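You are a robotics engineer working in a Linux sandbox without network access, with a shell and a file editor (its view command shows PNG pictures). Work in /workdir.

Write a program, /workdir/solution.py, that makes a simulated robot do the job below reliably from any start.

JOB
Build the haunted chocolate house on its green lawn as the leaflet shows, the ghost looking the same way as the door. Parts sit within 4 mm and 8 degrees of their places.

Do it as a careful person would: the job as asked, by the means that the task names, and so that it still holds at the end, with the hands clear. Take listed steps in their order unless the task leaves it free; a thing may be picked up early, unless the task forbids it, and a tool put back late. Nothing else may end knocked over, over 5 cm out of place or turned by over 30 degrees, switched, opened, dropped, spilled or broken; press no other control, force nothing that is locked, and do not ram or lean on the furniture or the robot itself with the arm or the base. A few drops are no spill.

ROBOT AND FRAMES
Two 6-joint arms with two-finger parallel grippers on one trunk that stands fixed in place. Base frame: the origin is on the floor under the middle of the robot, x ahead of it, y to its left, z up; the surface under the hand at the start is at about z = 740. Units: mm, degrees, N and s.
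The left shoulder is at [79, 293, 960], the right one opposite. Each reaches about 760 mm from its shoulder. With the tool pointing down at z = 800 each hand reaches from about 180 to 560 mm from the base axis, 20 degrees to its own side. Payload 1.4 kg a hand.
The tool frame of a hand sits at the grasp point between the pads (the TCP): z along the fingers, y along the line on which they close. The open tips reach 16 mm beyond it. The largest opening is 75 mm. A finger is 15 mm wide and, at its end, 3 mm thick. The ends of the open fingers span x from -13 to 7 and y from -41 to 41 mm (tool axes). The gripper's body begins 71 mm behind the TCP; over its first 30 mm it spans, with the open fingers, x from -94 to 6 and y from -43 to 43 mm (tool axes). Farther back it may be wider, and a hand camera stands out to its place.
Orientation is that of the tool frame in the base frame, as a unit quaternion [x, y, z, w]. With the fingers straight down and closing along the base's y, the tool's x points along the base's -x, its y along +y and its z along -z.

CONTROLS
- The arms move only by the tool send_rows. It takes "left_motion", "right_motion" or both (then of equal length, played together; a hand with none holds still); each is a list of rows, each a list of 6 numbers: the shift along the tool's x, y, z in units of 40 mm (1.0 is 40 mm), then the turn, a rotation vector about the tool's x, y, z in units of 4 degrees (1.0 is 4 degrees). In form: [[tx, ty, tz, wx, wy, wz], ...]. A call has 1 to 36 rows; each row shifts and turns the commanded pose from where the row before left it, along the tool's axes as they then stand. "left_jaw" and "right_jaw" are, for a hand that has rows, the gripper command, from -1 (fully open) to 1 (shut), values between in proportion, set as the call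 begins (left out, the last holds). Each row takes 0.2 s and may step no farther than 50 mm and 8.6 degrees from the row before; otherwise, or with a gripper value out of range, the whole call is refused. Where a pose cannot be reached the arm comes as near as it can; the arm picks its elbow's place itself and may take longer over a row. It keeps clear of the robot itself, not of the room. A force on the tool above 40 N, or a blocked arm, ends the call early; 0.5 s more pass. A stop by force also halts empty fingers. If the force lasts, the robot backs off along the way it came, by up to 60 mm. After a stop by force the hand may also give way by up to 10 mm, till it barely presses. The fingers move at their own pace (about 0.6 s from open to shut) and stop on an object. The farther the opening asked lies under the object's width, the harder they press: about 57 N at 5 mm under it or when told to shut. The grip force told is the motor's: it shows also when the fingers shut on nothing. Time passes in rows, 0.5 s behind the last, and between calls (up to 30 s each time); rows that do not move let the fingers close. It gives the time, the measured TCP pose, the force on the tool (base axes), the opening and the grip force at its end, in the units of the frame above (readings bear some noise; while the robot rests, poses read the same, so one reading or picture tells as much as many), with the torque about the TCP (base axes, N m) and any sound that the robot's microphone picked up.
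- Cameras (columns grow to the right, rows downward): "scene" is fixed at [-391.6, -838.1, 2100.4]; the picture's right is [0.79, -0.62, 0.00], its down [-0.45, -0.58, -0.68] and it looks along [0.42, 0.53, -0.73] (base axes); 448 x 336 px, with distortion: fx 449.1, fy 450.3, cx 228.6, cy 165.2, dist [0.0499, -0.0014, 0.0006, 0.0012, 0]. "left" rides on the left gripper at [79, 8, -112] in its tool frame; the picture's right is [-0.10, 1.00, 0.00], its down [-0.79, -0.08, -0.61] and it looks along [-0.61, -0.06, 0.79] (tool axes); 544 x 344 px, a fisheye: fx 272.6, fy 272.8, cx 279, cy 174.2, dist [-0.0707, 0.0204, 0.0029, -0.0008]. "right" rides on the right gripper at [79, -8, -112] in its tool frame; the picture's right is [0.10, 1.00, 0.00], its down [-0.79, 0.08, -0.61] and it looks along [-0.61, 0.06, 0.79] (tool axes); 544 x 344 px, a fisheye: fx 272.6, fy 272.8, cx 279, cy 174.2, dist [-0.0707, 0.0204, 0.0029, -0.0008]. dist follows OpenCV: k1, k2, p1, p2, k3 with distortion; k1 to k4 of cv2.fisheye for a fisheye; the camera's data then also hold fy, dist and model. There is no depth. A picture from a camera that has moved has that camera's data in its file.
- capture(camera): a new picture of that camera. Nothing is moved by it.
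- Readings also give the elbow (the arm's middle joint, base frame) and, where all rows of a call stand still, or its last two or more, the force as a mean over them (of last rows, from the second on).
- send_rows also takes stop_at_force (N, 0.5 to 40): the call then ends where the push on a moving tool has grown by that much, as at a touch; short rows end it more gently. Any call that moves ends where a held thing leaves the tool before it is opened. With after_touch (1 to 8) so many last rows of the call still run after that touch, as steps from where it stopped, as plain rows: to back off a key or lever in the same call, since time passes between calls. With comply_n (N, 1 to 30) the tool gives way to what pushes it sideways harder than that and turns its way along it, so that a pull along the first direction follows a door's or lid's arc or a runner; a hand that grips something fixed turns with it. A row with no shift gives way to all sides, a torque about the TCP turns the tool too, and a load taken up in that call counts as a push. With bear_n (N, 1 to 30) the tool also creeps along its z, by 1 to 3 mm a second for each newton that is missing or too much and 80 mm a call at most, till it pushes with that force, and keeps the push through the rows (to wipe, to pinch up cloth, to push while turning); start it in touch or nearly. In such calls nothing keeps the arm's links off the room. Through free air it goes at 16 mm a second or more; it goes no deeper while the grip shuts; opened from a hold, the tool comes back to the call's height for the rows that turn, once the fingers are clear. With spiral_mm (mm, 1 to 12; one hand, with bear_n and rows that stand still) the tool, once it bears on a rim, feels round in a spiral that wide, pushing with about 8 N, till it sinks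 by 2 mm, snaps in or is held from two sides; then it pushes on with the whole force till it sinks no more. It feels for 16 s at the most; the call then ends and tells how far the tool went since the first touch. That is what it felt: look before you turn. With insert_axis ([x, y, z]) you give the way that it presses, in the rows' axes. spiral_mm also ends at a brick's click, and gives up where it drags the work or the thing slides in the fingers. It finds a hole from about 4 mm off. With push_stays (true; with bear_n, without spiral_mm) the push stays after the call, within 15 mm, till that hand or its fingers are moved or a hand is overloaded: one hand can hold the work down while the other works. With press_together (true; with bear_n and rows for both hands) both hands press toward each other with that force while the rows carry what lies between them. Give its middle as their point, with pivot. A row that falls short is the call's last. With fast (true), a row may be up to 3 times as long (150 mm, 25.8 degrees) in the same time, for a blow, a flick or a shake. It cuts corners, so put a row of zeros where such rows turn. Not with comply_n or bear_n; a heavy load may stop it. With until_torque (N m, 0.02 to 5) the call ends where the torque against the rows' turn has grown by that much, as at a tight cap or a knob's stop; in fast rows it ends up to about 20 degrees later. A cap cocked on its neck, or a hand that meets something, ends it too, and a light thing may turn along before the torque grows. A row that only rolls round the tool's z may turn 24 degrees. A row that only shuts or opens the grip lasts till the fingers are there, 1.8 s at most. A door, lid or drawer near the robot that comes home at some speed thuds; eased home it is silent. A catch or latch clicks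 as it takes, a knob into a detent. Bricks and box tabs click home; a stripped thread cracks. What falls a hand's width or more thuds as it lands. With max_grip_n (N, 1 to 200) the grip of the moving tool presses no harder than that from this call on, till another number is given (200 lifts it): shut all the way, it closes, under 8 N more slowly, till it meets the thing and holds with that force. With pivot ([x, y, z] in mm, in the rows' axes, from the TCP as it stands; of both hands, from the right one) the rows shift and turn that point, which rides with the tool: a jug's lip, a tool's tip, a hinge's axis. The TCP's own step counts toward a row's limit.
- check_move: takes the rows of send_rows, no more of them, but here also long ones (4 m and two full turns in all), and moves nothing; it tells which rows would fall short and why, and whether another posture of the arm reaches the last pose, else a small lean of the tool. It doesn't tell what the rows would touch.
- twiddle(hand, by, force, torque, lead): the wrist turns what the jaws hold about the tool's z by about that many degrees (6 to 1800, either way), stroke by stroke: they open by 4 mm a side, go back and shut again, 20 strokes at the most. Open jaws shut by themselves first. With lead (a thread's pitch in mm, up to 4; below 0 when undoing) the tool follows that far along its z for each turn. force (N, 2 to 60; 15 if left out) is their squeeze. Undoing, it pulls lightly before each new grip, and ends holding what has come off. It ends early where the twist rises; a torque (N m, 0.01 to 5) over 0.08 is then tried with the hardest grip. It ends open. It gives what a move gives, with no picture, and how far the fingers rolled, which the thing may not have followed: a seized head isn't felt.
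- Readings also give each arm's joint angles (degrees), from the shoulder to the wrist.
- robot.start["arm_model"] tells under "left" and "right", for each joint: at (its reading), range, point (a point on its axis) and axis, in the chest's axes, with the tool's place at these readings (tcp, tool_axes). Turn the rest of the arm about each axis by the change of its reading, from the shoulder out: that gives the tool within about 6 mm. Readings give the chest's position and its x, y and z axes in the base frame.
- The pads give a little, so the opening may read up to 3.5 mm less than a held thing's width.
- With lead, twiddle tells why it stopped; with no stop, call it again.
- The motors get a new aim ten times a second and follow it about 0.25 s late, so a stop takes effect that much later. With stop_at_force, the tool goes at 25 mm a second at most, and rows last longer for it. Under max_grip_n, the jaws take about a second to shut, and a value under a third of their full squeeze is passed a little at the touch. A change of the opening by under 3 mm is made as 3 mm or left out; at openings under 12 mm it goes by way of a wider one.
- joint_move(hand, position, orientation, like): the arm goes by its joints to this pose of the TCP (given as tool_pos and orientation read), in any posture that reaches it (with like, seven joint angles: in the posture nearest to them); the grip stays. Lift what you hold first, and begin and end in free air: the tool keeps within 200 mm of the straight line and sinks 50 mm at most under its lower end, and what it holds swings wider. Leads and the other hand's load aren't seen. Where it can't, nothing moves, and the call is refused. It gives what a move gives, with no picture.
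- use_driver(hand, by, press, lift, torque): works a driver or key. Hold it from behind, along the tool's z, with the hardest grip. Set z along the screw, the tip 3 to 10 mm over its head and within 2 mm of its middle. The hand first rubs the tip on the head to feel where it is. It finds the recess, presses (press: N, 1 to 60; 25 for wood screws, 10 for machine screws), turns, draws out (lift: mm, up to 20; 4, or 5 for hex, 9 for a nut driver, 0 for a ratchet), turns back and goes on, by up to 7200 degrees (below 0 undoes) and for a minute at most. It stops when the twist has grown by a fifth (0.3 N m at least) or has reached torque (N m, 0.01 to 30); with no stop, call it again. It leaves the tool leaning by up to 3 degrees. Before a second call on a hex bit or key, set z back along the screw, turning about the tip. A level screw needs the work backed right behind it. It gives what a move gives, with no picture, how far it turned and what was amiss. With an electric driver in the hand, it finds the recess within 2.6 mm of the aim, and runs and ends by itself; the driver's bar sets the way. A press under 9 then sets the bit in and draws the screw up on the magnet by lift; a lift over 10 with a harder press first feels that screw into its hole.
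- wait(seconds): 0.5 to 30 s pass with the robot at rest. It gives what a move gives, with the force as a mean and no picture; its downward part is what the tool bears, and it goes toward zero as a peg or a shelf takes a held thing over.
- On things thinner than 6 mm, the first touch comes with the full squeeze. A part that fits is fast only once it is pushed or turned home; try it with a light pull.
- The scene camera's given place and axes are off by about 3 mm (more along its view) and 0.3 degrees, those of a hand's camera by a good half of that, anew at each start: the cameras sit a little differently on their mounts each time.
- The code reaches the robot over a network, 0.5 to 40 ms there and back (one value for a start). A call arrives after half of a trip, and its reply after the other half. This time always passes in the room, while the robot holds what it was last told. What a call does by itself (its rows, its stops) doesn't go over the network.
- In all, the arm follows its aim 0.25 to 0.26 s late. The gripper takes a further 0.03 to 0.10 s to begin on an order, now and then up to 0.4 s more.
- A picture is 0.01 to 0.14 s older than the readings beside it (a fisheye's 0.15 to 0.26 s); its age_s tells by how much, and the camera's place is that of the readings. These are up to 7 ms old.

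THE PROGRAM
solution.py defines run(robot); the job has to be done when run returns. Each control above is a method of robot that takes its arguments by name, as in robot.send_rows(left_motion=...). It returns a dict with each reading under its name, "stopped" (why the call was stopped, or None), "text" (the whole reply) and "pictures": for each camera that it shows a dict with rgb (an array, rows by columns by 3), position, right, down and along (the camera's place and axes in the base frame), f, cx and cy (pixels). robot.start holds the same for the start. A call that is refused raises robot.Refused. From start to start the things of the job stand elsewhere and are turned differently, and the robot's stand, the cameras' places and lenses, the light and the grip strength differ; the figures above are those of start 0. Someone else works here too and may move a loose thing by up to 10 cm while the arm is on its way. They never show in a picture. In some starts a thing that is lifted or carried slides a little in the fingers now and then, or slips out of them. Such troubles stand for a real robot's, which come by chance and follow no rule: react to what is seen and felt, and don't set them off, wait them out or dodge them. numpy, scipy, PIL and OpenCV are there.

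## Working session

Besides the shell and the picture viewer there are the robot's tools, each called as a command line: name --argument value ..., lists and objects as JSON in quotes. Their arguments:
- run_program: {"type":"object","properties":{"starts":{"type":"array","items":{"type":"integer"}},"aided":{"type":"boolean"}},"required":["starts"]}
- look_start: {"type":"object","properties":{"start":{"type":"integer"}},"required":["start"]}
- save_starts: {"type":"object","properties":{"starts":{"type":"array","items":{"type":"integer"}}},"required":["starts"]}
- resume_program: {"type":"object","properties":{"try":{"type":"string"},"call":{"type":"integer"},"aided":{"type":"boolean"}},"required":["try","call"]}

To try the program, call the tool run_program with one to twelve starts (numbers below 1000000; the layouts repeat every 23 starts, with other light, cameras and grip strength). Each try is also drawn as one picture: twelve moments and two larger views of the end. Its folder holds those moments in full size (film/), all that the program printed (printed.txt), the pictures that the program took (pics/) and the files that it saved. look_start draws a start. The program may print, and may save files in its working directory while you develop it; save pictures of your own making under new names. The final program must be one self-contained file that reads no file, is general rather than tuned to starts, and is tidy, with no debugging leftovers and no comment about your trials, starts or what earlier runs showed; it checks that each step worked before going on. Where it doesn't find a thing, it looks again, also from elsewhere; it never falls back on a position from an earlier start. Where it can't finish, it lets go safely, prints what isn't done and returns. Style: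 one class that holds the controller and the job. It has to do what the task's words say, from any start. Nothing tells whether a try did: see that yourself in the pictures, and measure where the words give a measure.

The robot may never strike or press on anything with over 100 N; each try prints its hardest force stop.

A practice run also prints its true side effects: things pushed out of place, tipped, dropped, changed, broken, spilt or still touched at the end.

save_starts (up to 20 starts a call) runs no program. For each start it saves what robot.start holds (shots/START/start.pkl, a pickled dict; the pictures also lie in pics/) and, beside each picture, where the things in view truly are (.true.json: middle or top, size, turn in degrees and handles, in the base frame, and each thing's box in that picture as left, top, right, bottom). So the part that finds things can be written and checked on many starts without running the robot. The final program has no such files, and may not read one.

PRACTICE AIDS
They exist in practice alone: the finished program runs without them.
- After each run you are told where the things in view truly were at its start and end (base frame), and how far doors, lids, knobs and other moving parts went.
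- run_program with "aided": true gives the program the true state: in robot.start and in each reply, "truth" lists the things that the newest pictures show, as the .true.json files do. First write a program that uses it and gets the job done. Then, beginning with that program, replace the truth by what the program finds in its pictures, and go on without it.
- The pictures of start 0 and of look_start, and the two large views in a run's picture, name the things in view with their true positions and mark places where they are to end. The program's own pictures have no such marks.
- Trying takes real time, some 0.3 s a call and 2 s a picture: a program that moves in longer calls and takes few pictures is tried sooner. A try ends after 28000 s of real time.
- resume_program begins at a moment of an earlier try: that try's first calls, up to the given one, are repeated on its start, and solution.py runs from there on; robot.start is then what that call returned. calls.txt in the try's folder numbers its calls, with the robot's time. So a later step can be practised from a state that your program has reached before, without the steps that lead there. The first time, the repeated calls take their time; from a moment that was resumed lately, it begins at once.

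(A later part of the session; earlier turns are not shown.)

```bash
cd /workdir; cat zo.py; cat lk.py; sed -n 278,288p src/p4.py; /usr/bin/env python3 zo.py 110 037_start87:444,447,448,451,452,457
```

```text
# zoom on the held thing: zo.py HALF RUN:n,n  (overlay of last fit)
from lk import *
Dev.say=lambda *a:None
half=int(sys.argv[1]);ims=[]
for spec in sys.argv[2:]:
  run,ns=spec.split(':')
  for n in map(int,ns.split(',')):
    b,arm=load(run,n);b.resting=True;th=b.holder().held;seat=lambda:as_step(between(b.place(b.aim[0])@b.aim[1],b.place(th)))
    s0=seat();view=Builder.look(b,arm,trusting=arm is not b.watcher and bool(os.environ.get('TR')));print(n,s0,seat(),th.support,th.shown)
    c=to_pixels(view.lens,apply(between(b.place(arm.camera),b.place(th)),th.shape.middle*[1,1,.6]))[0].astype(int);k=round(220/half)
    view.fits=[f for f in view.fits if th.number in f[0].owner][-1:]+[f for f in view.fits if b.lawn.number in f[0].owner][-1:]
    im=np.pad(draw(view,k),((half*k,half*k),(half*k,half*k),(0,0)))[c[1]*k:(c[1]+2*half)*k,c[0]*k:(c[0]+2*half)*k];ims.append(cv2.resize(im,(440,440)))
c=min(len(ims),3);ims+=[ims[0]*0]*(-len(ims)%c)
cv2.imwrite('/tmp/m.png',np.vstack([np.hstack(ims[k:k+c]) for k in range(0,len(ims),c)]))
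# offline replay of one look: python3 lk.py RUN N [x0 y0 x1 y1 scale]
import pickle,sys,json,glob
src=''.join(open(f'src/{f}.py').read() for f in ('p1','p2','p3','p4','dev'))
open('/tmp/sol_lk.py','w').write(src); exec(compile(src,'/tmp/sol_lk.py','exec'))
from PIL import Image
def pics(run): return sorted(glob.glob(f'runs/{run}/pics/*.png'),key=lambda f:int(os.path.basename(f).split('_')[0]))
def picture(run,n):
    log=pickle.load(open(f'runs/{run}/calls.pkl','rb'))
    caps=[c for c in log if c[1]=='capture']
    k=[c[0] for c in caps].index(n); cam=caps[k][2]['camera']
    files=pics(run)
    files=files[len(files)-len(caps):]
    d=json.load(open(files[k][:-4]+'.json')); d['rgb']=np.array(Image.open(files[k]).convert('RGB'))
    last=[c for c in log if c[0]<n and c[1]!='capture']
    return cam,d,(last[-1][3] if last else None),caps[k][3]
class R:
    Refused=ValueError
    def __init__(s,run,n):
        s.cam,s.pic,s.last,s.cap=picture(run,n)
        s.start=pickle.load(open('shots/19/start.pkl','rb'))
    def capture(s,camera): return dict(s.cap,pictures={camera:s.pic})
def load(run,n):
    r=R(run,n);b=Dev(Proxy(r));b.resume(f'runs/{run}/ck{n:03d}_look.pkl');b.robot.n=n-1;b.reply=r.last or b.reply;b.checkpoint=lambda t:None
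    return b,b.arms[r.cam]
if __name__=='__main__':
    run,n=sys.argv[1],int(sys.argv[2]);b,arm=load(run,n)
    os.chdir('/tmp');view=b.look(arm)
    a=[int(v) for v in sys.argv[3:]] or [0,0,544,344,2]
    k=a[4];im=draw(view,k)[a[1]*k:a[3]*k,a[0]*k:a[2]*k]
    if len(sys.argv)>3:
        view.fits=[];im=np.hstack([im,draw(view,k)[a[1]*k:a[3]*k,a[0]*k:a[2]*k]])
    cv2.imwrite('/tmp/lk.png',im)
                racked = thing.origin and thing.origin[0] is self.block
                self.reset(thing, *(thing.origin if racked else (None, None)), spread(0.5, 0.5, 0.5, 2, 1, 0.5))
            raise RuntimeError(f'the {thing.kind} slipped out')

    def look_holding(self, arm):
        """Looks at the held thing and its surroundings, first from the side if the other arm watches."""
        thing = arm.held
        self.loosen(thing, self.slack(thing) / 400)
        watched = bool(self.watcher and self.look(self.watcher)) and thing.shown >= 20 and thing.support > 0.5
        self.look(arm, trusting=watched and not self.lawn.missed)
        self.check_hold(arm)
444 [-2.5 -0.3 17.  -0.1 11.4  0.2] [-2.7 -0.1 17.  -0.2 11.3  0.3] 0.6956521739130435 23
447 [-3.6 -0.9  9.6 -0.2 11.6  0.3] [-3.5 -0.9  9.6 -0.2 11.6  0.2] 0.0 0
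448 [-3.5 -0.9  9.6 -0.2 11.6  0.2] [ -2.8   8.3 -10.7   5.7  11.6  -0.5] 0.8235294117647058 17
451 [-1.2 -0.3 -2.5  0.2  0.6  0.3] [-1.1 -0.2 -2.5  0.2  0.6  0.3] 0.0 0
452 [-1.1 -0.2 -2.5  0.2  0.6  0.3] [-1.8 -1.9 -3.   0.2  0.5  0.1] 0.7619047619047619 21Traceback (most recent call last):
  File "/workdir/zo.py", line 8, in <module>
    b,arm=load(run,n);b.resting=True;th=b.holder().held;seat=lambda:as_step(between(b.place(b.aim[0])@b.aim[1],b.place(th)))
                                        ^^^^^^^^^^^^^^^
AttributeError: 'NoneType' object has no attribute 'held'
```

```bash
cd /workdir; python3 zo.py 110 037_start87:440,444,448,452,447,451
```

```text
440 [-0.8 -0.6 17.2 -0.1 10.8 -0.2] [ 0.4  0.1 17.2 -0.4 10.4 -0. ] 0.8333333333333334 24
444 [-2.5 -0.3 17.  -0.1 11.4  0.2] [-2.7 -0.1 17.  -0.2 11.3  0.3] 0.6956521739130435 23
448 [-3.5 -0.9  9.6 -0.2 11.6  0.2] [ -2.8   8.3 -10.7   5.7  11.6  -0.5] 0.8235294117647058 17
452 [-1.1 -0.2 -2.5  0.2  0.6  0.3] [-1.8 -1.9 -3.   0.2  0.5  0.1] 0.7619047619047619 21
447 [-3.6 -0.9  9.6 -0.2 11.6  0.3] [-3.5 -0.9  9.6 -0.2 11.6  0.2] 0.0 0
451 [-1.2 -0.3 -2.5  0.2  0.6  0.3] [-1.1 -0.2 -2.5  0.2  0.6  0.3] 0.0 0
```

View /tmp/m.png

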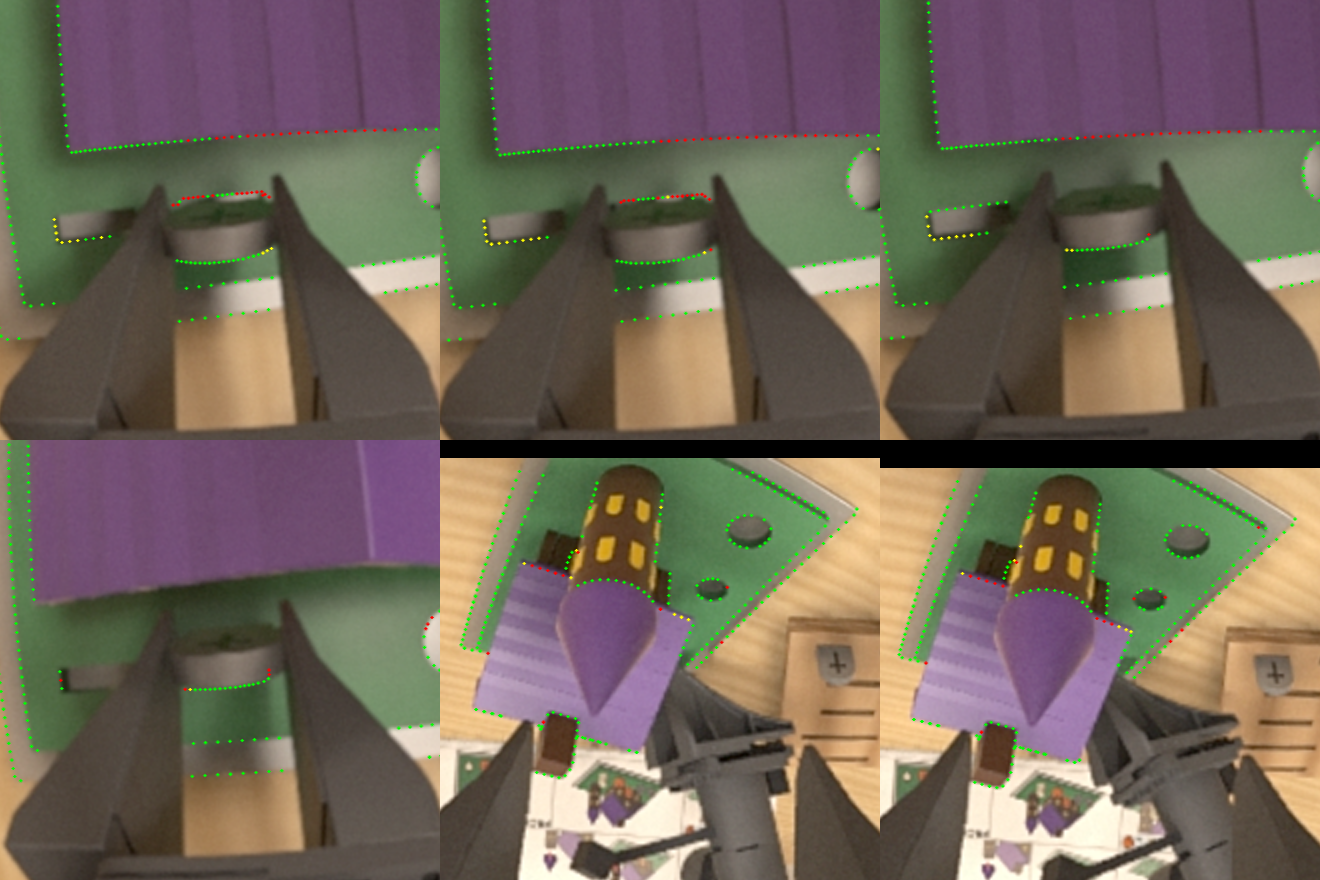

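```bash
cd /workdir; python3 tw.py 037_start87 434 468 tombstone | cut -c1-200; cat > a.py <<'E'
from lk import *
Dev.say=lambda *a:None
b,arm=load('037_start87',448);b.resting=True;th=b.holder().held
of=Builder.fit
def fit(self,view,family,by_colour=True):
    r=of(self,view,family,by_colour)
    if th in family: print(by_colour,round(r,2),th.shown,np.round(as_step(between(b.place(b.aim[0])@b.aim[1],b.place(th))),1))
    return r
Builder.fit=fit
Builder.look(b,arm)
E
python3 a.py
```

```text
435 ([-53.1, -68.0], 59.0, -179, 0)
439 ([-58.2, -59.5], 23.0, -179, 11)
443 ([-56.2, -59.3], 22.0, -179, 12)
447 ([-55.3, -58.2], 15.0, -179, 12)
451 ([-47.0, -52.1], 26.0, -179, 6)
457 ([-46.3, -50.0], 16.0, -179, 0)
True 0.55 42 [-3.5 -1.5  9.6 -0.3 11.7  0.3]
False 0.55 42 [-3.5 -1.5  9.6 -0.3 11.7  0.3]
True 0.51 41 [-3.3 -4.   8.5 -4.3 11.6  0.8]
True 0.71 31 [-3.4  2.  -1.5  0.4 11.6  0. ]
True 0.82 17 [ -2.8   8.3 -10.7   5.7  11.6  -0.5]
```

```bash
cd /workdir; sed -n 235,569p src/p3.py
```

```text
                postures = self.joints_for(arm, path @ poses[k])
                if self.clearance(arm, postures, grasps[k].width, self.obstacles(thing))[1:].min(initial=FAR) > 6:
                    cost += ends[0].cost + ends[1].cost
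                    plans.append(Record(arm=arm, thing=thing, grasp=grasps[k], gap=ends[1].gap, way=ends[1].empty,
                                        cost=cost))
        return min(plans, key=lambda plan: plan.cost, default=None)

    def pinches(self, thing):
        """The pinches that suit a part as it lies, each drawn back till the fingertips clear what is under it."""
        pose, pinches = self.place(thing), []
        trays = [(tray.shape, tray.pose) for tray in (self.lawn, self.block) if tray.pose is not None]
        level = np.degrees(np.arctan2(-pose[2, 0], pose[2, 1]))
        rolls = turn(Z, level + np.arange(0, 180, 30) if thing.kind in ROUND else [0])
        for (point, line, width), roll in itertools.product(PINCHES[thing.kind], rolls):
            frame = roll @ shift(*point)
            frame[:3, :3] = frame[:3, :3] @ Rotation.align_vectors([line], [(0, 1, 0)])[0].as_matrix()
            tools = pose @ frame @ (turn(Y, np.arange(0, 360, 10))[:, None] @ turn(Z, [0, 180])).reshape(-1, 4, 4)
            tools, edges = tools[tools[:, 2, 2] < -0.5], width > 10 and thing.kind not in ROUND
            backs = (3.3 - hand_room(tools, width + 6, trays)).clip(0) / -tools[:, 2, 2] if len(tools) else ()
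            for tool, back in zip(tools, backs):
                tool = tool @ shift(z=-back)
                if back < (21 if edges else 10) and hand_room(tool, width + 3, self.bulk(thing, pose), floor=False) > 0:
                    cost = (8 if edges else 4) * (1 + tool[2, 2]) + length((point - thing.shape.middle)) / 40
                    pinches.append(Record(point=point, pose=between(pose, tool), width=width, spare=24, cost=cost,
                                          failures=0, pinch=True, sink=4.0 * (back > 11)))
        return pinches

    def meeting(self, giver, thing, hold):
        """The best plan for the other hand to take over a part that is held so; None if there is none."""
        taker, aloft, obstacles = self.arms[OTHER[giver.hand]], shift(z=2 * TABLE), self.obstacles(thing)

        def hand(grasp):
            parts = grown([(LINKS[6], aloft @ grasp.pose), (GRIPPER_BODY, aloft @ grasp.pose)], ARMS_APART - 3)
            return parts + [(gripper(round(grasp.width)), aloft @ grasp.pose)]

        givings = self.joints_for(giver, MEETINGS[:, None] @ WITHDRAWAL[[0, -1]])
        giver_rooms = joint_room(givings).min(1)
        tools, givings, giver_rooms = (values[giver_rooms > 6] for values in (MEETINGS, givings, giver_rooms))
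        beneath = distances(obstacles, tools[:, :3, 3] * [1, 1, 0] + [0, 0, TABLE + 10]).clip(0)
        efforts = (tools[:, 2, 3] - TABLE) / 100 - beneath / 40 + length(givings[:, 0] - READY) / 200
        costs = np.array([grasp.cost + grasp.failures for grasp in thing.grasps])
        if thing.kind not in ROUND:
            costs += np.min([(self.grasp_costs(thing, goal) + 10 / (rooms - 4).clip(0.1)).clip(max=12)
                             for goal in self.goals(thing)
                             for rooms in [joint_room(self.joints_for(taker, goal @ self.grasp_poses(thing)))]], 0)
        load, plans = apply(np.linalg.inv(hold.pose), SKINS[thing.kind]), []
        for index in np.argsort(costs)[:250]:
            grasp = thing.grasps[index]
            gap, ways = min(grasp.width + min(16, grasp.spare), OPEN), aloft @ grasp.pose @ WITHDRAWAL
            apart = hand_room(ways, gap, hand(hold)).min()
            if apart < 3 or hand_room(ways, gap, self.bulk(thing, aloft)).min() < 1:
                continue
            apart = min(apart, 12, hand_room(aloft @ hold.pose @ WITHDRAWAL, hold.width + 12, hand(grasp)).min())
            takings = self.joints_for(taker, tools[:, None] @ between(hold.pose, grasp.pose) @ WITHDRAWAL[[0, -1]])
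            rooms = np.minimum(giver_rooms, joint_room(takings).min(1))
            totals = costs[index] + 12 / max(apart, 1) + efforts + 30 / rooms.clip(0.1)
            for k in np.argsort(totals)[:8] if apart >= 3 else ():
                links = [grown(self.body(arm, joints[k, 0])[:3], ARMS_APART)
                         for arm, joints in ((giver, givings), (taker, takings))]
                if rooms[k] > 6 and min(self.clearance(giver, givings[k], OPEN, obstacles + links[1], load).min(),
                                        self.clearance(taker, takings[k], OPEN, obstacles + links[0]).min()) > 22:
                    plans.append(Record(arm=taker, thing=thing, grasp=grasp, gap=gap, posture=givings[k, 0],
                                        cost=totals[k]))
                    break
            if len(plans) >= 10:
                break
        return min(plans, key=lambda plan: plan.cost, default=None)

    def rescue(self, thing):
        """The best plan to pinch a fallen part: for the other hand to take over, or to set it down more upright."""
        pose, options, plans = self.place(thing), [], []
        chance = np.random.default_rng(thing.attempts)
        for arm, pinch in itertools.product(self.arms.values(), self.pinches(thing)):
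            room = min(joint_room(self.joints_for(arm, shift(z=z) @ pose @ pinch.pose)) for z in (0, 2 * RISE))
            if room > 3:
                options.append((pinch.cost + 8 / room + 0.5 * chance.random(), arm, pinch))
        for cost, arm, pinch in sorted(options, key=lambda option: option[0])[:120]:
            wanted = sum(plan.arm is arm and plan.met for plan in plans) < 3
            start = wanted and self.berth(arm, thing, pose, pinch, False)
            if start:
                meeting = len(plans) < 40 and self.meeting(arm, thing, pinch)
                cost += start.cost + (meeting.cost if meeting else 25 + 10 * pinch.pose[2, 2])
                plans.append(Record(arm=arm, thing=thing, grasp=pinch, gap=start.gap, way=start.empty, cost=cost,
                                    met=bool(meeting)))
        return min(plans, key=lambda plan: plan.cost, default=None)

    def pusher(self, part, push, height):
        """The best plan to give a part this push with the shut fingertips at this height; None if there is none."""
        pose, others = self.place(part), self.obstacles(part)
        own, tools = self.bulk(part, pose), np.tile(PUSHERS, (20, 1, 1, 1))
        behind = -unit(push) * np.arange(12, 92, 4)[:, None, None]
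        tools[..., :3, 3] += apply(pose, part.shape.middle) * [1, 1, 0] + behind
        tools[..., 2, 3] += height - apply(tools[0], HAND[:, :3])[..., 2].min(-1)
        starts = tools[(hand_room(tools, 0, own, floor=False) > 3).argmax(0), np.arange(len(PUSHERS))]
        paths = np.array([shift(*share * push) for share in np.linspace(0, 1, 6)])[:, None] @ starts
        rooms, options = hand_room(paths, 0, others).min(0), []
        for arm in self.arms.values():
            margins = joint_room(self.joints_for(arm, paths)).min(0)
            options += [(8 / margins[k] + 3 / rooms[k] + 2 * starts[k, 2, 2], arm.hand, k)
                        for k in np.flatnonzero((margins > 2) & (rooms > 2))]
        for _, hand, k in sorted(options)[:10]:
            arm = self.arms[hand]
            way = self.way_out(arm, paths[0, k], 0, others + own)
            if way and self.clearance(arm, self.joints_for(arm, paths[:, k]), 0, others).min() > 2:
                if self.way_out(arm, paths[-1, k], 0, others + self.bulk(part, shift(*push) @ pose)):
                    return Record(arm=arm, thing=part, start=starts[k], push=push, way=way[1])
        return None

    def freeing(self, part):
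        """The best plan to push a fallen part to where it lies more freely and within reach; None if there is none."""
        points = apply(self.place(part), SKINS[part.kind])
        rooms = distances(self.obstacles(part) + [(DROP, shift(self.edge))], points + PUSHES[:, :, None]).min(-1)
        gains = rooms.clip(max=30) - length((points.mean(0) + PUSHES - (400, 0, 0)) * (1, 0.5, 0)).clip(150) / 5
        gains += np.random.default_rng(part.attempts).uniform(0, 4, (len(PUSHES), 1)) - length(PUSHES) / 30
        passable = np.minimum.accumulate(rooms, 1) > min(rooms[0, 0], 2) - 2.5
        gains[~passable | (length(PUSHES) < 20)] = -np.inf
        heights = [TABLE + z for z in (3, 9, 19, 21) if points[:, 2].min() + 2 < TABLE + z < points[:, 2].max() - 3]
        plans = (self.pusher(part, PUSHES[k, gains[k].argmax()], height)
                 for k in np.argsort(-gains.max(1)) if gains[k].max() > -np.inf for height in heights)
        return next(filter(None, plans), None)

    @staticmethod
    def grasp_poses(thing):
        return np.array([grasp.pose for grasp in thing.grasps])

    def strain(self, thing, poses, costs=0.0, obstacles=()):
        """A rough cost of holding a thing at these poses, by pose, arm and grasp; like grasps count as one."""
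        grasps = self.grasp_poses(thing)
        useful = np.isfinite(costs + np.zeros(len(grasps)))
        strain = np.full((len(poses), 2, len(grasps)), HOPELESS)
        tools = np.array(poses)[:, None] @ grasps[useful]
        free = (distances(obstacles, apply(tools, HAND_BACK[:, :3])) - HAND_BACK[:, 3]).min(-1) > 12 if obstacles else 1
        for k, arm in enumerate(self.arms.values()):
            strain[:, k, useful] = 14 / (free * joint_room(self.joints_for(arm, tools)) - 5).clip(14 / HOPELESS)
        headings = 1 if thing.kind in ('door gable', 'ghost') else len(GRASPS[thing.kind][0][1])
        return (strain + costs).reshape(len(poses), -1, headings, len(LEANS)).min(2).reshape(len(poses), -1)

    def grasp_costs(self, thing, pose):
        """What each grasp costs, with the room that it leaves to the hand among the parts on the lawn."""
        built = self.bulk(self.lawn, self.lawn.pose) + [(self.lawn.shape, self.lawn.pose)]
        rooms = [hand_room(pose @ grasp.pose, grasp.width + 8, built) if grasp.cost < 5 else 0
                 for grasp in thing.grasps]
        return np.array([grasp.cost + 8 / (min(room, 12) - 2) if room > 3 else np.inf
                         for grasp, room in zip(thing.grasps, rooms)])

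    def effort(self, lawns, blocks):
        """How hard the steps left would be for each pose of the lawn, and of the block while the gables are taken."""
        memory, total = self.remember(), np.zeros((len(lawns), len(blocks)))
        for thing in self.parts_left():
            seat = self.seats(thing)[0]
            goal, racked = self.place(thing.base) @ seat, thing.parent is self.block
            placing = self.strain(thing, lawns @ between(self.lawn.pose, goal), self.grasp_costs(thing, goal),
                                  self.obstacles(thing, self.lawn) if thing.kind == 'tombstone' else ())
            if self.known(thing):
                starts = blocks @ thing.pose if racked and 'gable' in thing.kind else [self.place(thing)]
                taking = self.strain(thing, starts)
                placing = placing[:, None] + taking.clip(max=HOPELESS if racked else HANDING_ON)
                total += placing.min(-1).clip(max=HOPELESS)
            thing.parent, thing.pose = thing.base, seat
        self.restore(memory)
        return total

    def drag_path(self, tray, cost_at, staying=-DRAG_COST):
        """The poses along which to drag a tray to where the given cost and the way cost least; one pose if it stays."""
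        poses = turn(Z, MOVES[..., 2]) @ shift(*-tray.pose[:3, 3]) @ tray.pose
        poses[..., :3, 3] = tray.pose[:3, 3] + MOVES * [1, 1, 0]
        here = tuple(np.argwhere(~MOVES.any(-1))[0])
        room = self.table_room(tray, poses.reshape(-1, 4, 4)).reshape(poses.shape[:3])
        free = room > min(9, room[here] - 1)
        carried = self.bulk(tray, tray.pose)
        extras = [0 if grasp.cost < 1.7 and hand_room(tray.pose @ grasp.pose, grasp.width + 5, carried) > 4 else np.inf
                  for grasp in tray.grasps]
        free[free] = self.strain(tray, poses[free], extras).min(1) < 8
        free[here] = True
        regions, _ = ndimage.label(free, np.ones((3, 3, 3)))
        ends = (regions == regions[here]) & (SPARSE_MOVES | (tray is self.block))
        costs, crowding = np.full(room.shape, np.inf), 1 / room.clip(3, 30) - 1 / 30
        costs[ends] = cost_at(poses[ends]) + 20 * crowding[ends]
        costs += np.random.default_rng(tray.attempts).uniform(0, min(tray.attempts, DRAG_COST), costs.shape)
        costs[here] += staying
        ahead = costs
        for _ in range(40):
            onward = ndimage.grey_erosion(ahead, structure=-MOVE_COST, mode='constant', cval=np.inf) + 3 * crowding
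            ahead = np.where(free, np.minimum(costs, onward), np.inf)
        path, ahead = [here], np.pad(ahead, 1, constant_values=np.inf)
        while costs[path[-1]] > ahead[tuple(np.add(path[-1], 1))]:
            onward = ahead[tuple(slice(k, k + 3) for k in path[-1])] + np.where(MOVE_COST > 0, MOVE_COST, np.inf)
            path.append(tuple(np.add(path[-1], np.unravel_index(onward.argmin(), onward.shape)) - 1))
        return poses[tuple(np.transpose(path))]

    def other_arm(self, arm):
        """The other arm, with what it holds, as obstacles."""
        other = self.arms[OTHER[arm.hand]]
        held = [(other.held.shape, self.place(other.held))] if other.held else []
        return grown(self.body(other, other.joints) + held, ARMS_APART)

    def route(self, arm, start, goal, more=()):
        """Postures from one in free air to another, over an arch as high as the things between them need.

        Returns the room that it has to spare with them.
        """
        obstacles, load = [*self.obstacles(), *self.other_arm(arm), *more], self.load(arm)
        best, lift = (-np.inf, None), np.eye(6)[1]
        for first, second, steepness in ARCHES:
            corners = [start, *[start - first * lift] * steepness, *[goal - second * lift] * steepness, goal]
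            path = BPoly(np.array(corners)[:, None], [0, 1])(np.linspace(0, 1, 41))
            if joint_room(path[1:-1]).min() >= min(0, *joint_room(path[[0, -1]])):
                room = self.clearance(arm, path, arm.gap, obstacles, load)
                spots = self.tool_at(arm, path)[:, :3, 3]
                needed = np.minimum(*(min(room[end], FREE_AIR) - 3 + 0.12 * length(spots - spots[end])
                                      for end in (0, -1)))
                best = max(best, ((room - needed.clip(max=25)).min(), path), key=lambda entry: entry[0])
                if best[0] >= 0:
                    break
        return best

    # ------------------------------------------------------------ moving

    def play(self, arm, postures, gap=None, pressing=False, **options):
        """Sends one row for each posture, and takes the readings. Returns how far the tool trails, in its own axes."""
        if joint_room(np.array(postures)).min() < min(-7, joint_room(self.posture(arm)) - 1):
            raise RuntimeError('a pose is out of reach')
        poses = [arm.command, *arm_frames(arm.hand, np.array(postures))[-1]]
        rows = [(as_step(between(*pair)) / ROW).tolist() for pair in zip(poses, poses[1:])]
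        self.resting = arm.parked = False
        if gap is not None:
            options[arm.hand + '_jaw'] = float(np.clip(1 - 2 * gap / OPEN, -1, 1))
        for first in range(0, len(rows), 36):
            self.take_readings(self.robot.send_rows(**{arm.hand + '_motion': rows[first:first + 36]}, **options))
            arm.command, tool = poses[min(first + 36, len(rows))], self.read_tool(arm.hand)
            stopped = self.reply['stopped'] or 'out of reach' in self.reply['text']
            if stopped:
                arm.command = tool
            self.check_hold(arm)
            if stopped:
                raise RuntimeError('the arm was stopped')
            lag = as_step(between(arm.command, tool))
            if length(lag[:3]) > (50 if pressing else 16):
                raise RuntimeError('the arm is held back')
        if not pressing:
            arm.command = arm.command @ as_pose(0.3 * lag.clip(-JOLT, JOLT))
        return lag

    def posture(self, arm):
        return arm_joints(arm.hand, arm.command)

    @staticmethod
    def paced(arm, path, speed=1.0):
        """Postures a row apart along a path, gentle at both ends. At speed 1 a row is 40 mm or 8 degrees."""
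        poses = arm_frames(arm.hand, path)[-1]
        steps = np.array([as_step(between(*pair)) for pair in zip(poses, poses[1:])])
        sizes = length(steps[:, :3]) / 40, length(steps[:, 3:]) / 8, np.abs(np.diff(path, axis=0)).max(1) / 9
        run = np.r_[0, np.cumsum(np.max(sizes, 0) + 1e-6)]
        for count in itertools.count(1):
            pace = np.minimum(np.minimum(np.arange(count), np.arange(count)[::-1]) + 1, 3) / 3
            if pace.sum() * speed >= run[-1]:
                return list(np.transpose([np.interp(np.cumsum(pace) / pace.sum() * run[-1], run, column)
                                          for column in path.T]))

    def straight(self, arm, start, end, speed):
        """Postures a row apart on the straight line between two poses of the tool."""
        step = as_step(between(start, end))
        poses = np.array([start @ as_pose(share * step) for share in np.linspace(0, 1, 12)])
        return self.paced(arm, self.joints_for(arm, poses), speed)

    def slide(self, arm, tool, speed=0.5, **options):
        postures = self.straight(arm, self.tool_at(arm, self.posture(arm)), tool, speed)
        return self.play(arm, postures + postures[-1:], **options)

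    def lead(self, arm, aim, tolerance, spot=np.eye(4)):
        """Leads a spot on the held thing, or else the tool, by sight to where aim() wants it."""
        frame = arm.held or arm.tool
        for _ in range(5):
            goal = aim()
            miss = between(goal, self.place(frame) @ spot)[:3, 3]
            if (np.abs(miss) < tolerance).all():
                return
            if length(miss) < 6:
                arm.command = self.read_tool(arm.hand)
            self.slide(arm, goal @ between(self.place(frame) @ spot, self.place(arm.tool)), 0.4)
            self.look_holding(arm) if arm.held else self.look(arm)

    def relax(self, arm):
        """Takes the command back to where the tool is, so that it presses on nothing."""
        lag = self.play(arm, self.paced(arm, np.array([self.posture(arm), arm.joints]), 0.4), pressing=True)
        if length(lag[:3]) > 10:
            arm.command = self.read_tool(arm.hand)

    def leave(self, arm):
        """Takes the hand, with what it holds, into free air."""
        load, start = self.load(arm), self.posture(arm)
        obstacles, tool = self.obstacles(), self.tool_at(arm, start)
        if self.in_free_air(arm, start, arm.gap, obstacles, load):
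            return
        raised = shift(z=RISE * (self.clearance(arm, start[None], arm.gap, obstacles, load)[0] < 1)) @ tool
        way = self.way_out(arm, raised, arm.gap, obstacles, load)
        end = shift(*(way[1] if way else unit([0, 0, 1] - tool[:3, 2]) * 30)) @ raised
        if way or joint_room(self.joints_for(arm, np.array([raised, end]))).min() > 0:
            postures = self.straight(arm, tool, raised, 0.25) + self.straight(arm, raised, end, 0.5)
        else:
            postures = self.paced(arm, np.array([start, start - [0, 6, 0, 0, 0, 0]]), 0.4)
        if self.watcher and self.clearance(arm, np.array(postures), arm.gap, self.other_arm(arm), load).min() < 8:
            self.park(self.watcher)
        self.play(arm, postures)

    def passage(self, arm, joints):
        """The best routes to a posture, by way of a stop if need be, and the room that they have to spare."""
        best = -np.inf, None
        for stops in ((), (READY,), (PARKED,)):
            postures = [self.posture(arm), *stops, joints]
            spares, paths = zip(*(self.route(arm, *ends) for ends in zip(postures, postures[1:])))
            best = max(best, (min(spares) - 3 * len(stops), paths), key=lambda entry: entry[0])
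            if best[0] >= -3:
                break
        return best

    def travel(self, arm, joints, gap=None, alone=True):
        """Brings an arm to a posture in free air, as a rule with the other arm out of its way."""
        self.watcher, other = None, self.arms[OTHER[arm.hand]]
        if alone and not other.parked:
            self.leave(other)
            if self.passage(other, PARKED)[0] < -3:
                self.attempt(self.park, arm)
            self.park(other)
        self.leave(arm)
        spare, paths = self.passage(arm, joints)
        if spare < -9:
            raise RuntimeError('there is no clear way')
        postures = [posture for path in paths for posture in self.paced(arm, path)]
        self.play(arm, postures + postures[-1:], gap)

    def park(self, arm):
        if not arm.parked:
            self.travel(arm, PARKED, alone=False)
            arm.parked = True
```

```bash
cd /workdir; grep -n "    def \|^def \|^class " src/p2.py | tr '\n' ';' | cut -c1-3000; echo; sed -n 1,95p src/p2.py
```

```text
104:def spread(*deviations):;108:def foot_ends(kind, tool):;115:def on_table(pose):;120:def table_grid(area, stride):;124:def distinct(thing, scored, apart, count):;136:def list_grasps(kind):;151:class Builder:;154:    def __init__(self, robot):;177:    def add_frame(self, parent, pose, covariance, **more):;186:    def add_arm(self, hand):;204:    def add_thing(self, kind, parent=None, pose=None, covariance=0.0):;215:    def read_tool(self, hand):;221:    def camera_pose(picture):;226:    def locate(self, frame):;241:    def place(self, frame):;247:    def relative(self, base, frame):;252:    def known(self, frame):;255:    def family(self, thing):;258:    def correct(self, errors):;265:    def remember(self):;269:    def restore(self, memory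):;276:    def loosen(self, frame, covariance):;279:    def renew(self, frame, kept, covariance):;285:    def reset(self, frame, parent, pose, covariance):;289:    def hand_over(self, thing, parent):;297:    def follow(self, arm, joints):;309:    def take_readings(self, reply):;315:    def body(self, arm, joints):;323:    def make_view(self, arm, picture):;338:    def table_shade(self, view, shade):;356:    def cast(self, view, rays):;369:    def framed(view, pixels):;373:    def outline(self, view, things, spacing=4.0):;401:    def select(line, chosen):;404:    def members(self, view, line):;410:    def align(self, view, line):;429:        def match(amounts, apart):;447:    def fit(self, view, things, by_colour=True):;491:    def try_fit(self, view, thing, enough):;499:    def calibrate(self, view):;506:    def read_face(self, view, ghost):;523:    def clues(self, view):;535:    def stands_shown(self, thing, views):;571:    def yaws(self, thing, step):;576:    def suppose(self, thing, stand, stride):;580:    def facing(self, thing, views):;588:    def confirm(self, thing, views):;598:    def settle_on(self, thing, memory):;605:    def seek(self, thing, views):;631:    def colour_match(thing, clues, poses):;646:    def lies_shown(self, thing, clues):;650:        def rated(middles, attitudes):;683:    def seek_fallen(self, thing, views):;702:    def find_edge(self, views):;



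# ---------------------------------------------------------------- the job

RACK = (('tombstone', -28, -96), ('tombstone', 28, -96), ('side wall', 0, -48), ('side wall', 0, 0),
        ('door gable', 0, 48), ('moon gable', 0, 96))
LOOSE = ('roof', 'tower', 'spire', 'ghost', 'pumpkin')
TRAYS = ('lawn', 'block')
POINTED = ('spire', 'ghost', 'pumpkin')
ROUND = ('tower', *POINTED)
LEAFLET_AREA = (620, 960), (-200, 480)
SURVEY = ((560, -330, -20), (330, -330, 20), (330, -60, 30), (580, -60, 20),
          (580, 170, -20), (330, 170, -30), (380, 430, 40), (580, 420, -10))

# The leaflet's steps: each part with its place (x, y, z, heading) on the lawn; the spire's is on the tower.
STEPS = (('side wall', (-76, 22, 6, 90)), ('side wall', (26, 22, 6, 90)), ('moon gable', (-25, 63, 6, 0)),
         ('door gable', (-25, -19, 6, 0)), ('roof', (-25, 22, 66, 0)), ('tower', (80, 32, 6, 0)),
         ('spire', (0, 0, 109, 0)), ('tombstone', (-54, -60, 6, 0)), ('tombstone', (-96, -60, 6, 0)),
         ('pumpkin', (28, -56, 6, 0)), ('ghost', (88, -48, 6, 0)))

# What has to come off again before a part can be put right.
COVERS = {'side wall': 'roof', 'moon gable': 'roof', 'door gable': 'roof', 'tower': 'spire'}

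# Half the width and the depth of each tab or peg.
FOOT = {'side wall': (26, 10), 'moon gable': (40, 10), 'door gable': (40, 10), 'tombstone': (13, 10),
        'tower': (20, 10), 'spire': (13.5, 9), 'ghost': (14, 10), 'pumpkin': (11, 10)}

# Grasps: the grasp point, the hand's headings, the width between the pads, the most that they may open beyond it
# and a cost. A tray is pinched by the web between two of its holes, or between a hole and its side.
FACES, EDGES, ALL_ROUND = (0, 180), (90, 270), range(0, 360, 15)
GRASPS = {
    'side wall': [((0, 0, 54), FACES, 8, 24, 0), ((-14, 0, 54), FACES, 8, 24, 0.6), ((14, 0, 54), FACES, 8, 24, 0.6),
                  ((0, 0, 54), EDGES, 72, 3, 4)],
    'moon gable': [((0, 0, 88), FACES, 8, 24, 0)],
    'door gable': [((0, 0, 88), FACES, 8, 24, 0)],
    'tombstone': [((0, 0, 38), FACES, 8, 24, 0), ((0, 0, 47), FACES, 8, 24, 0.7),
                  ((0, 0, 36), EDGES, 30, 24, 0.2)],
    'roof': [((0, 0, 81), EDGES, 19, 24, 0), ((0, 0, 87), FACES, 19, 24, 0.5),
             ((0, 0, 86), (45, 225), 26.5, 24, 1.5), ((0, 0, 86), (135, 315), 26.5, 24, 1.5)],
    'tower': [((0, 0, 100), ALL_ROUND, 40, 24, 0)],
    'spire': [((0, 0, 22), ALL_ROUND, 46, 24, 0)],
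    'ghost': [((0, 0, 33), ALL_ROUND, 31, 24, 0), ((0, 0, 43), ALL_ROUND, 29.5, 24, 1.5)],
    'pumpkin': [((0, 0, 31), ALL_ROUND, 39.5, 24, 0)],
    'block': [((0, -24, 18), FACES, 39, 5, 0)],
    'lawn': [((46, 32, 16), EDGES, 31, 5, 0.3), ((-54, -39.5, 16), FACES, 32, 5, 0.6),
             ((84.3, -11.6, 16), (5.7, 185.7), 49, 17, 0), ((56.5, -52.2, 16), (97.6, 277.6), 39.4, 12, 0.5),
             ((-96, -74.7, 16), FACES, 20.5, 5, 0.8), ((88, -72.7, 16), FACES, 24.6, 14, 0.8),
             ((112.7, -48, 16), EDGES, 24.6, 14, 0.8)],
}
LEANS = range(-72, 73, 8)

# Pinches for a part that has fallen over: the point, the line along which the fingers close and the width there.
GABLE_PINCHES = [((side * x, 0, z), (0, 1, 0), 8) for side in (-1, 1) for x, z in ((42, 24), (38, 66))]
PINCHES = {
    'side wall': [((0, 0, 32), (0, 0, 1), 64), ((-14, 0, 32), (0, 0, 1), 64), ((14, 0, 32), (0, 0, 1), 64),
                  *(((x, 0, z), (0, 1, 0), 8) for x in (-24, 24) for z in (22, 52))],
    'moon gable': GABLE_PINCHES, 'door gable': GABLE_PINCHES,
    'tombstone': [((0, 0, 15), (1, 0, 0), 30), ((0, 0, 24), (1, 0, 0), 30), ((0, 0, 9), (0, 1, 0), 8)],
    'roof': [((side * x, y, z), (0.67 * side, 0, 0.74), 5) for side in (-1, 1)
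             for x, y, z in ((55.5, 0, 11.7), (37, -42, 28.5), (37, 42, 28.5))],
    'tower': [((0, 0, 55), (1, 0, 0), 40), ((0, 0, 35), (1, 0, 0), 40)],
    'spire': [((0, 0, 13), (1, 0, 0), 46)],
    'ghost': [((0, 0, 15), (1, 0, 0), 33), ((0, 0, 26), (1, 0, 0), 30)],
    'pumpkin': [((0, 0, 22), (1, 0, 0), 39.5), ((0, 0, 23), (0.9, 0, 0.44), 38.5), ((0, 0, 23), (0.9, 0, -0.44), 38.5)],
}
# Poses in which a hand may offer a thing to the other one.
MEETINGS = np.tile(np.eye(4), (5000, 1, 1))
MEETINGS[:, :3, :3] = Rotation.random(len(MEETINGS), random_state=0).as_matrix()
MEETINGS[:, :3, 3] = np.random.default_rng(0).uniform((300, -220, 850), (520, 220, 1020), (len(MEETINGS), 3))
# The ways along which a fallen part may be pushed, and the tool's poses about its fingertips meanwhile.
PUSHES = turn(Z, np.arange(0, 360, 15))[:, None, :3, 0] * np.arange(0, 81, 8)[:, None]
PUSHERS = np.vstack(turn(Z, np.arange(0, 360, 30))[:, None] @ turn(Y, [-45, -22, 0, 22, 45]) @ DOWN @ shift(z=-16))
WITHDRAWAL = np.array([shift(z=-z) for z in (0, 10, 22, 38, 58, 85)])
GRIP, DRAG_GRIP = 30.0, 45.0
HOPELESS, AWKWARD, HANDING_ON, DRAG_COST = 40.0, 10.0, 3.0, 2.5
RISE, DIP, WEB_DEPTH, FREE_AIR, ARMS_APART = 14.0, 5.0, 7.5, 16.0, 14.0
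DIP_STEPS = np.c_[np.sin(np.arange(1, 13) * np.pi / 3) * np.linspace(1.2, 2.4, 12), np.linspace(2.5, -4, 12)]
WIGGLE = np.array([(0, 2, 0, 0, 0, 1), (-2, 0, 0, 0, -1, 0), (0, -2, 0, 0, 0, -1), (2, 0, 0, 0, 1, 0),
                   (0, 1, 0, 0, 0, -1), (-1, 0, 0, 0, 1, 0), (0, -1, 0, 0, 0, 1), (1, 0, 0, 0, -1, 0),
                   (0, 0, 0, 0, 0, 0)])
ATTEMPTS = 24
WAY_STEPS = np.array([0, 7, 15, 25, 36, 50, 65, 82, 100, 125])
AROUND = turn(Z, np.arange(0, 360, 30))[:, :3, 0]
BEARINGS = box((-1, 0, 1), (-1, 1), (-1, 0.3, 2))
# How far the shoulder lifts at the start and at the end of a way, and how steeply.
ARCHES = [(0, 0, 1)] + [(*lifts, steepness) for steepness in (1, 3) for lifts in
                        ((10, 10), (22, 10), (10, 22), (22, 22), (36, 22), (22, 36), (36, 36), (55, 55))]
READY, PARKED = np.array([[0.0, 5.0, 85.0, 65.0, 90.0, 0.0], [-55.0, -15.0, 115.0, 80.0, 90.0, 0.0]])
# The shifts (x, y, heading) that a tray may be dragged by, and the cost of a step to a neighbouring one.
MOVES = np.stack(np.mgrid[-280:81:20, -240:241:20, -180:181:10], -1)
SPARSE_MOVES = ~(MOVES % (40, 40, 20)).any(-1) | (np.abs(MOVES) <= (20, 20, 10)).all(-1)
MOVE_COST = length(np.stack(np.mgrid[-1:2, -1:2, -1:2], -1) * [0.12, 0.12, 0.15])
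ROW = np.array([40, 40, 40, 4, 4, 4])

FACE = np.array([(-5.5, -13, 42.4), (5.5, -13, 42.4), (0, -14.7, 32.4)])
```

```bash
cd /workdir; awk -F'[][ ]+' '$2>=468 && $2<=600' runs/037_start87/log.txt | grep -v "play \|in hand" | cut -c1-200 | head -70; ls runs/037_start87 | grep ck | grep -v look | tr '\n' ' '
```

```text
[470 610.2]   look l lawn:62/185 tomb:17/24 tomb:94/32 side:100/1 door:80/64 roof:94/67 towe:0/5 3.8s
[473 612.8]   look l lawn:61/186 !tomb:15/27 tomb:94/34 side:100/1 door:73/67 roof:97/60 towe:0/6 3.5s
[476 616.0]   look l lawn:68/144 !tomb:14/28 tomb:93/41 side:100/2 door:71/72 roof:88/25 3.5s
[480 628.4]   watch from 350 side 0.15 up 0.38 8.9s
[482 629.4]   look r lawn:99/148 tomb:80/20 side:33/3 door:67/6 moon:57/42 roof:88/82 towe:100/11 spir:91/23 3.9s
[483 629.4]   look l lawn:96/255 !tomb:0/20 tomb:100/42 roof:59/91 towe:40/5 2.3s
[483 629.4] INSERT tombstone
[486 633.5]   look r lawn:99/140 tomb:83/24 side:0/3 door:67/6 moon:54/41 roof:84/80 towe:100/11 spir:95/22 4.1s
[487 633.5]   look l lawn:97/188 !tomb:20/40 tomb:73/11 roof:62/115 towe:100/1 3.1s
[490 636.0]   look r lawn:99/139 tomb:85/20 side:0/2 door:67/6 moon:55/42 roof:84/80 towe:100/11 spir:90/21 4.7s
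[491 636.0]   look l lawn:97/189 !tomb:13/30 tomb:94/16 roof:66/119 towe:100/2 3.3s
[494 640.7]   look r lawn:98/130 tomb:100/15 side:67/3 door:67/6 moon:54/41 roof:84/76 towe:100/11 spir:90/21 3.4s
[495 640.7]   look l lawn:98/183 !tomb:15/34 tomb:73/33 roof:65/106 2.8s
[498 645.6]   look r lawn:97/129 side:33/3 door:75/4 moon:56/41 roof:85/72 towe:100/11 spir:91/23 4.0s
[499 645.6]   look l lawn:96/172 !tomb:21/43 tomb:91/43 roof:72/78 2.8s
[502 649.9]   look r lawn:98/129 side:33/3 door:75/4 moon:56/41 roof:82/72 towe:100/11 spir:96/23 4.4s
[503 649.9]   look l lawn:98/165 !tomb:22/45 tomb:93/43 roof:71/78 2.2s
[508 655.3]   look r lawn:98/131 tomb:100/14 side:33/3 door:83/6 moon:56/41 roof:87/83 towe:100/11 spir:96/23 3.0s
[512 663.5]   look l lawn:95/233 !tomb:23/13 tomb:91/11 roof:47/99 towe:54/13 spir:78/37 4.3s
[515 669.8]   look l lawn:97/237 !tomb:0/19 tomb:86/22 door:82/57 roof:86/70 towe:44/25 spir:97/36 pump:90/10 3.2s
[515 669.8]   inspected tomb:86/22
[515 669.8] PLACED tombstone [-0.3 -0.   0.9  0.1 -0.2  0.1] True
[515 669.8]    truth tombstone [-46.3 -50.   38. ] -179.0 [756.0, 800.0]
[515 669.8]    truth tombstone [-95.4 -60.1  28. ] -180.0 [746.0, 790.0]
[515 669.8] TAKE pumpkin left lean 8 [ 0.  0. 31.] w 39.5 gap 63.5    cost 7.6
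[518 676.9]   look l lawn:94/36 side:43/7 roof:56/9 towe:74/23 spir:73/11 ghos:70/23 pump:81/57 3.8s
[521 679.5]   look l lawn:95/37 side:50/6 roof:29/7 towe:91/22 spir:100/8 ghos:78/23 pump:77/61 3.0s
[524 682.6]   look l lawn:92/39 side:86/7 door:100/3 roof:86/7 towe:73/22 ghos:75/20 pump:65/72 3.6s
[528 698.3]   watch from 441 side 0.70 up 0.39 10.1s
[530 699.3]   look r lawn:100/4 !tomb:0/2 side:75/4 door:100/6 roof:75/32 towe:100/3 spir:100/21 pump:88/16 4.7s
[531 699.3]   look l lawn:87/180 tomb:92/13 tomb:92/12 roof:85/116 pump:68/82 3.1s
[531 699.3] INSERT pumpkin
[534 703.1]   look r lawn:100/5 side:25/4 door:50/6 roof:64/25 towe:100/3 spir:100/21 4.6s
[535 703.1]   look l lawn:87/173 tomb:86/14 tomb:64/22 roof:73/139 pump:57/61 3.8s
[538 706.0]   look r lawn:100/4 side:25/4 door:83/6 roof:69/26 towe:100/3 spir:100/21 3.9s
[539 706.0]   look l lawn:88/176 tomb:91/11 tomb:87/15 roof:85/130 pump:53/72 3.1s
[542 708.6]   look r lawn:100/5 side:25/4 door:33/6 roof:71/28 towe:100/3 spir:100/21 4.6s
[543 708.6]   look l lawn:87/176 tomb:91/11 tomb:93/14 roof:90/134 pump:47/79 3.4s
[546 713.3]   look r lawn:100/5 side:20/5 door:67/6 roof:75/28 towe:100/3 spir:100/21 5.3s
[547 713.3]   look l lawn:87/180 tomb:91/11 tomb:93/15 roof:89/113 pump:45/77 3.1s
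[550 718.1]   look r lawn:100/5 side:0/5 door:50/6 roof:78/18 towe:67/3 spir:100/10 4.3s
[551 718.1]   look l lawn:96/137 roof:70/81 pump:59/61 2.7s
[556 722.9]   look r lawn:100/5 tomb:33/3 side:20/5 door:83/6 roof:69/29 towe:100/3 spir:100/21 pump:64/14 2.7s
[560 734.3]   look l lawn:90/181 side:0/1 door:0/1 moon:67/6 roof:86/101 towe:33/3 spir:84/38 pump:69/26 3.1s
[560 734.3]   inspected pump:69/26
[560 734.3] PLACED pumpkin [-0.   0.1 -0.1 -0.7 -0.  -0.3] True
[560 734.3]    truth chocolate pumpkin [ 29.  -55.9  29. ] -105.0 [746.0, 792.0]
[563 738.0]   look l lawn:98/85 tomb:7/14 tomb:73/11 side:81/31 door:100/4 roof:77/82 towe:100/12 spir:98/54 pump:80/41 3.9s
[566 740.5]   look l lawn:100/84 tomb:8/13 tomb:73/11 side:82/33 door:100/4 roof:76/82 towe:82/11 spir:100/53 pump:80/41 3.4s
[569 744.9]   look l lawn:87/230 tomb:10/20 tomb:100/21 door:77/48 roof:90/88 towe:58/24 spir:95/42 pump:57/35 2.8s
[572 749.3]   look l lawn:100/83 tomb:20/15 tomb:100/10 side:68/34 door:75/4 roof:76/82 towe:80/10 spir:98/57 pump:76/41 2.8s
[572 749.3]   inspected tomb:20/15
[575 752.5]   look l lawn:99/82 tomb:20/15 tomb:90/10 side:78/32 door:100/4 roof:77/84 towe:67/9 spir:96/56 pump:88/41 3.6s
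[578 755.0]   look l lawn:99/81 tomb:20/15 tomb:80/10 side:72/32 door:100/4 roof:78/85 towe:67/9 spir:96/56 pump:83/41 2.7s
[581 759.3]   look l lawn:88/231 tomb:16/19 tomb:100/21 door:79/47 roof:88/88 towe:54/24 spir:94/35 pump:66/35 3.5s
[584 763.8]   look l lawn:100/85 tomb:20/15 tomb:100/10 side:74/35 door:100/4 roof:76/82 towe:70/10 spir:98/56 pump:85/41 3.0s
[584 763.8]   inspected tomb:20/15
[587 766.8]   look l lawn:100/81 tomb:20/15 tomb:90/10 side:74/34 door:100/4 roof:76/86 towe:62/8 spir:96/57 pump:80/41 2.9s
[590 769.3]   look l lawn:100/81 tomb:20/15 tomb:90/10 side:68/34 door:100/4 roof:76/85 towe:75/8 spir:100/56 pump:88/41 3.1s
[593 773.7]   look l lawn:88/232 tomb:16/19 tomb:91/22 door:80/46 roof:91/90 towe:62/24 spir:95/37 pump:72/36 3.4s
[596 778.1]   look l lawn:99/85 tomb:20/15 tomb:90/10 side:81/32 door:100/4 roof:75/81 towe:91/11 spir:98/57 pump:79/42 4.0s
[596 778.1]   inspected tomb:13/15
[599 781.2]   look l lawn:99/81 tomb:20/15 tomb:90/10 side:74/34 door:75/4 roof:76/84 towe:67/9 spir:96/56 pump:88/41 4.0s
ck026_advance.pkl ck026_survey.pkl ck038_watch.pkl ck042_insert.pkl ck059_advance.pkl ck072_watch.pkl ck076_insert.pkl ck097_advance.pkl ck110_watch.pkl ck114_insert.pkl ck143_advance.pkl ck155_watch.pkl ck159_insert.pkl ck187_advance.pkl ck200_watch.pkl ck204_setdown.pkl ck233_advance.pkl ck246_watch.pkl ck250_insert.pkl ck327_advance.pkl ck330_watch.pkl ck334_insert.pkl ck376_advance.pkl ck379_advance.pkl ck394_watch.pkl ck398_insert.pkl ck419_advance.pkl ck432_watch.pkl ck436_insert.pkl ck467_advance.pkl ck479_watch.pkl ck483_insert.pkl ck515_advance.pkl ck527_watch.pkl ck531_insert.pkl ck560_advance.pkl ck572_advance.pkl ck584_advance.pkl ck596_advance.pkl ck608_advance.pkl ck620_advance.pkl ck632_advance.pkl ck644_advance.pkl ck656_advance.pkl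 ck668_advance.pkl ck680_advance.pkl ck692_advance.pkl ck704_advance.pkl ck716_advance.pkl ck728_advance.pkl ck740_advance.pkl ck752_advance.pkl ck764_advance.pkl ck776_advance.pkl ck788_advance.pkl ck800_advance.pkl ck812_advance.pkl ck824_advance.pkl 
```

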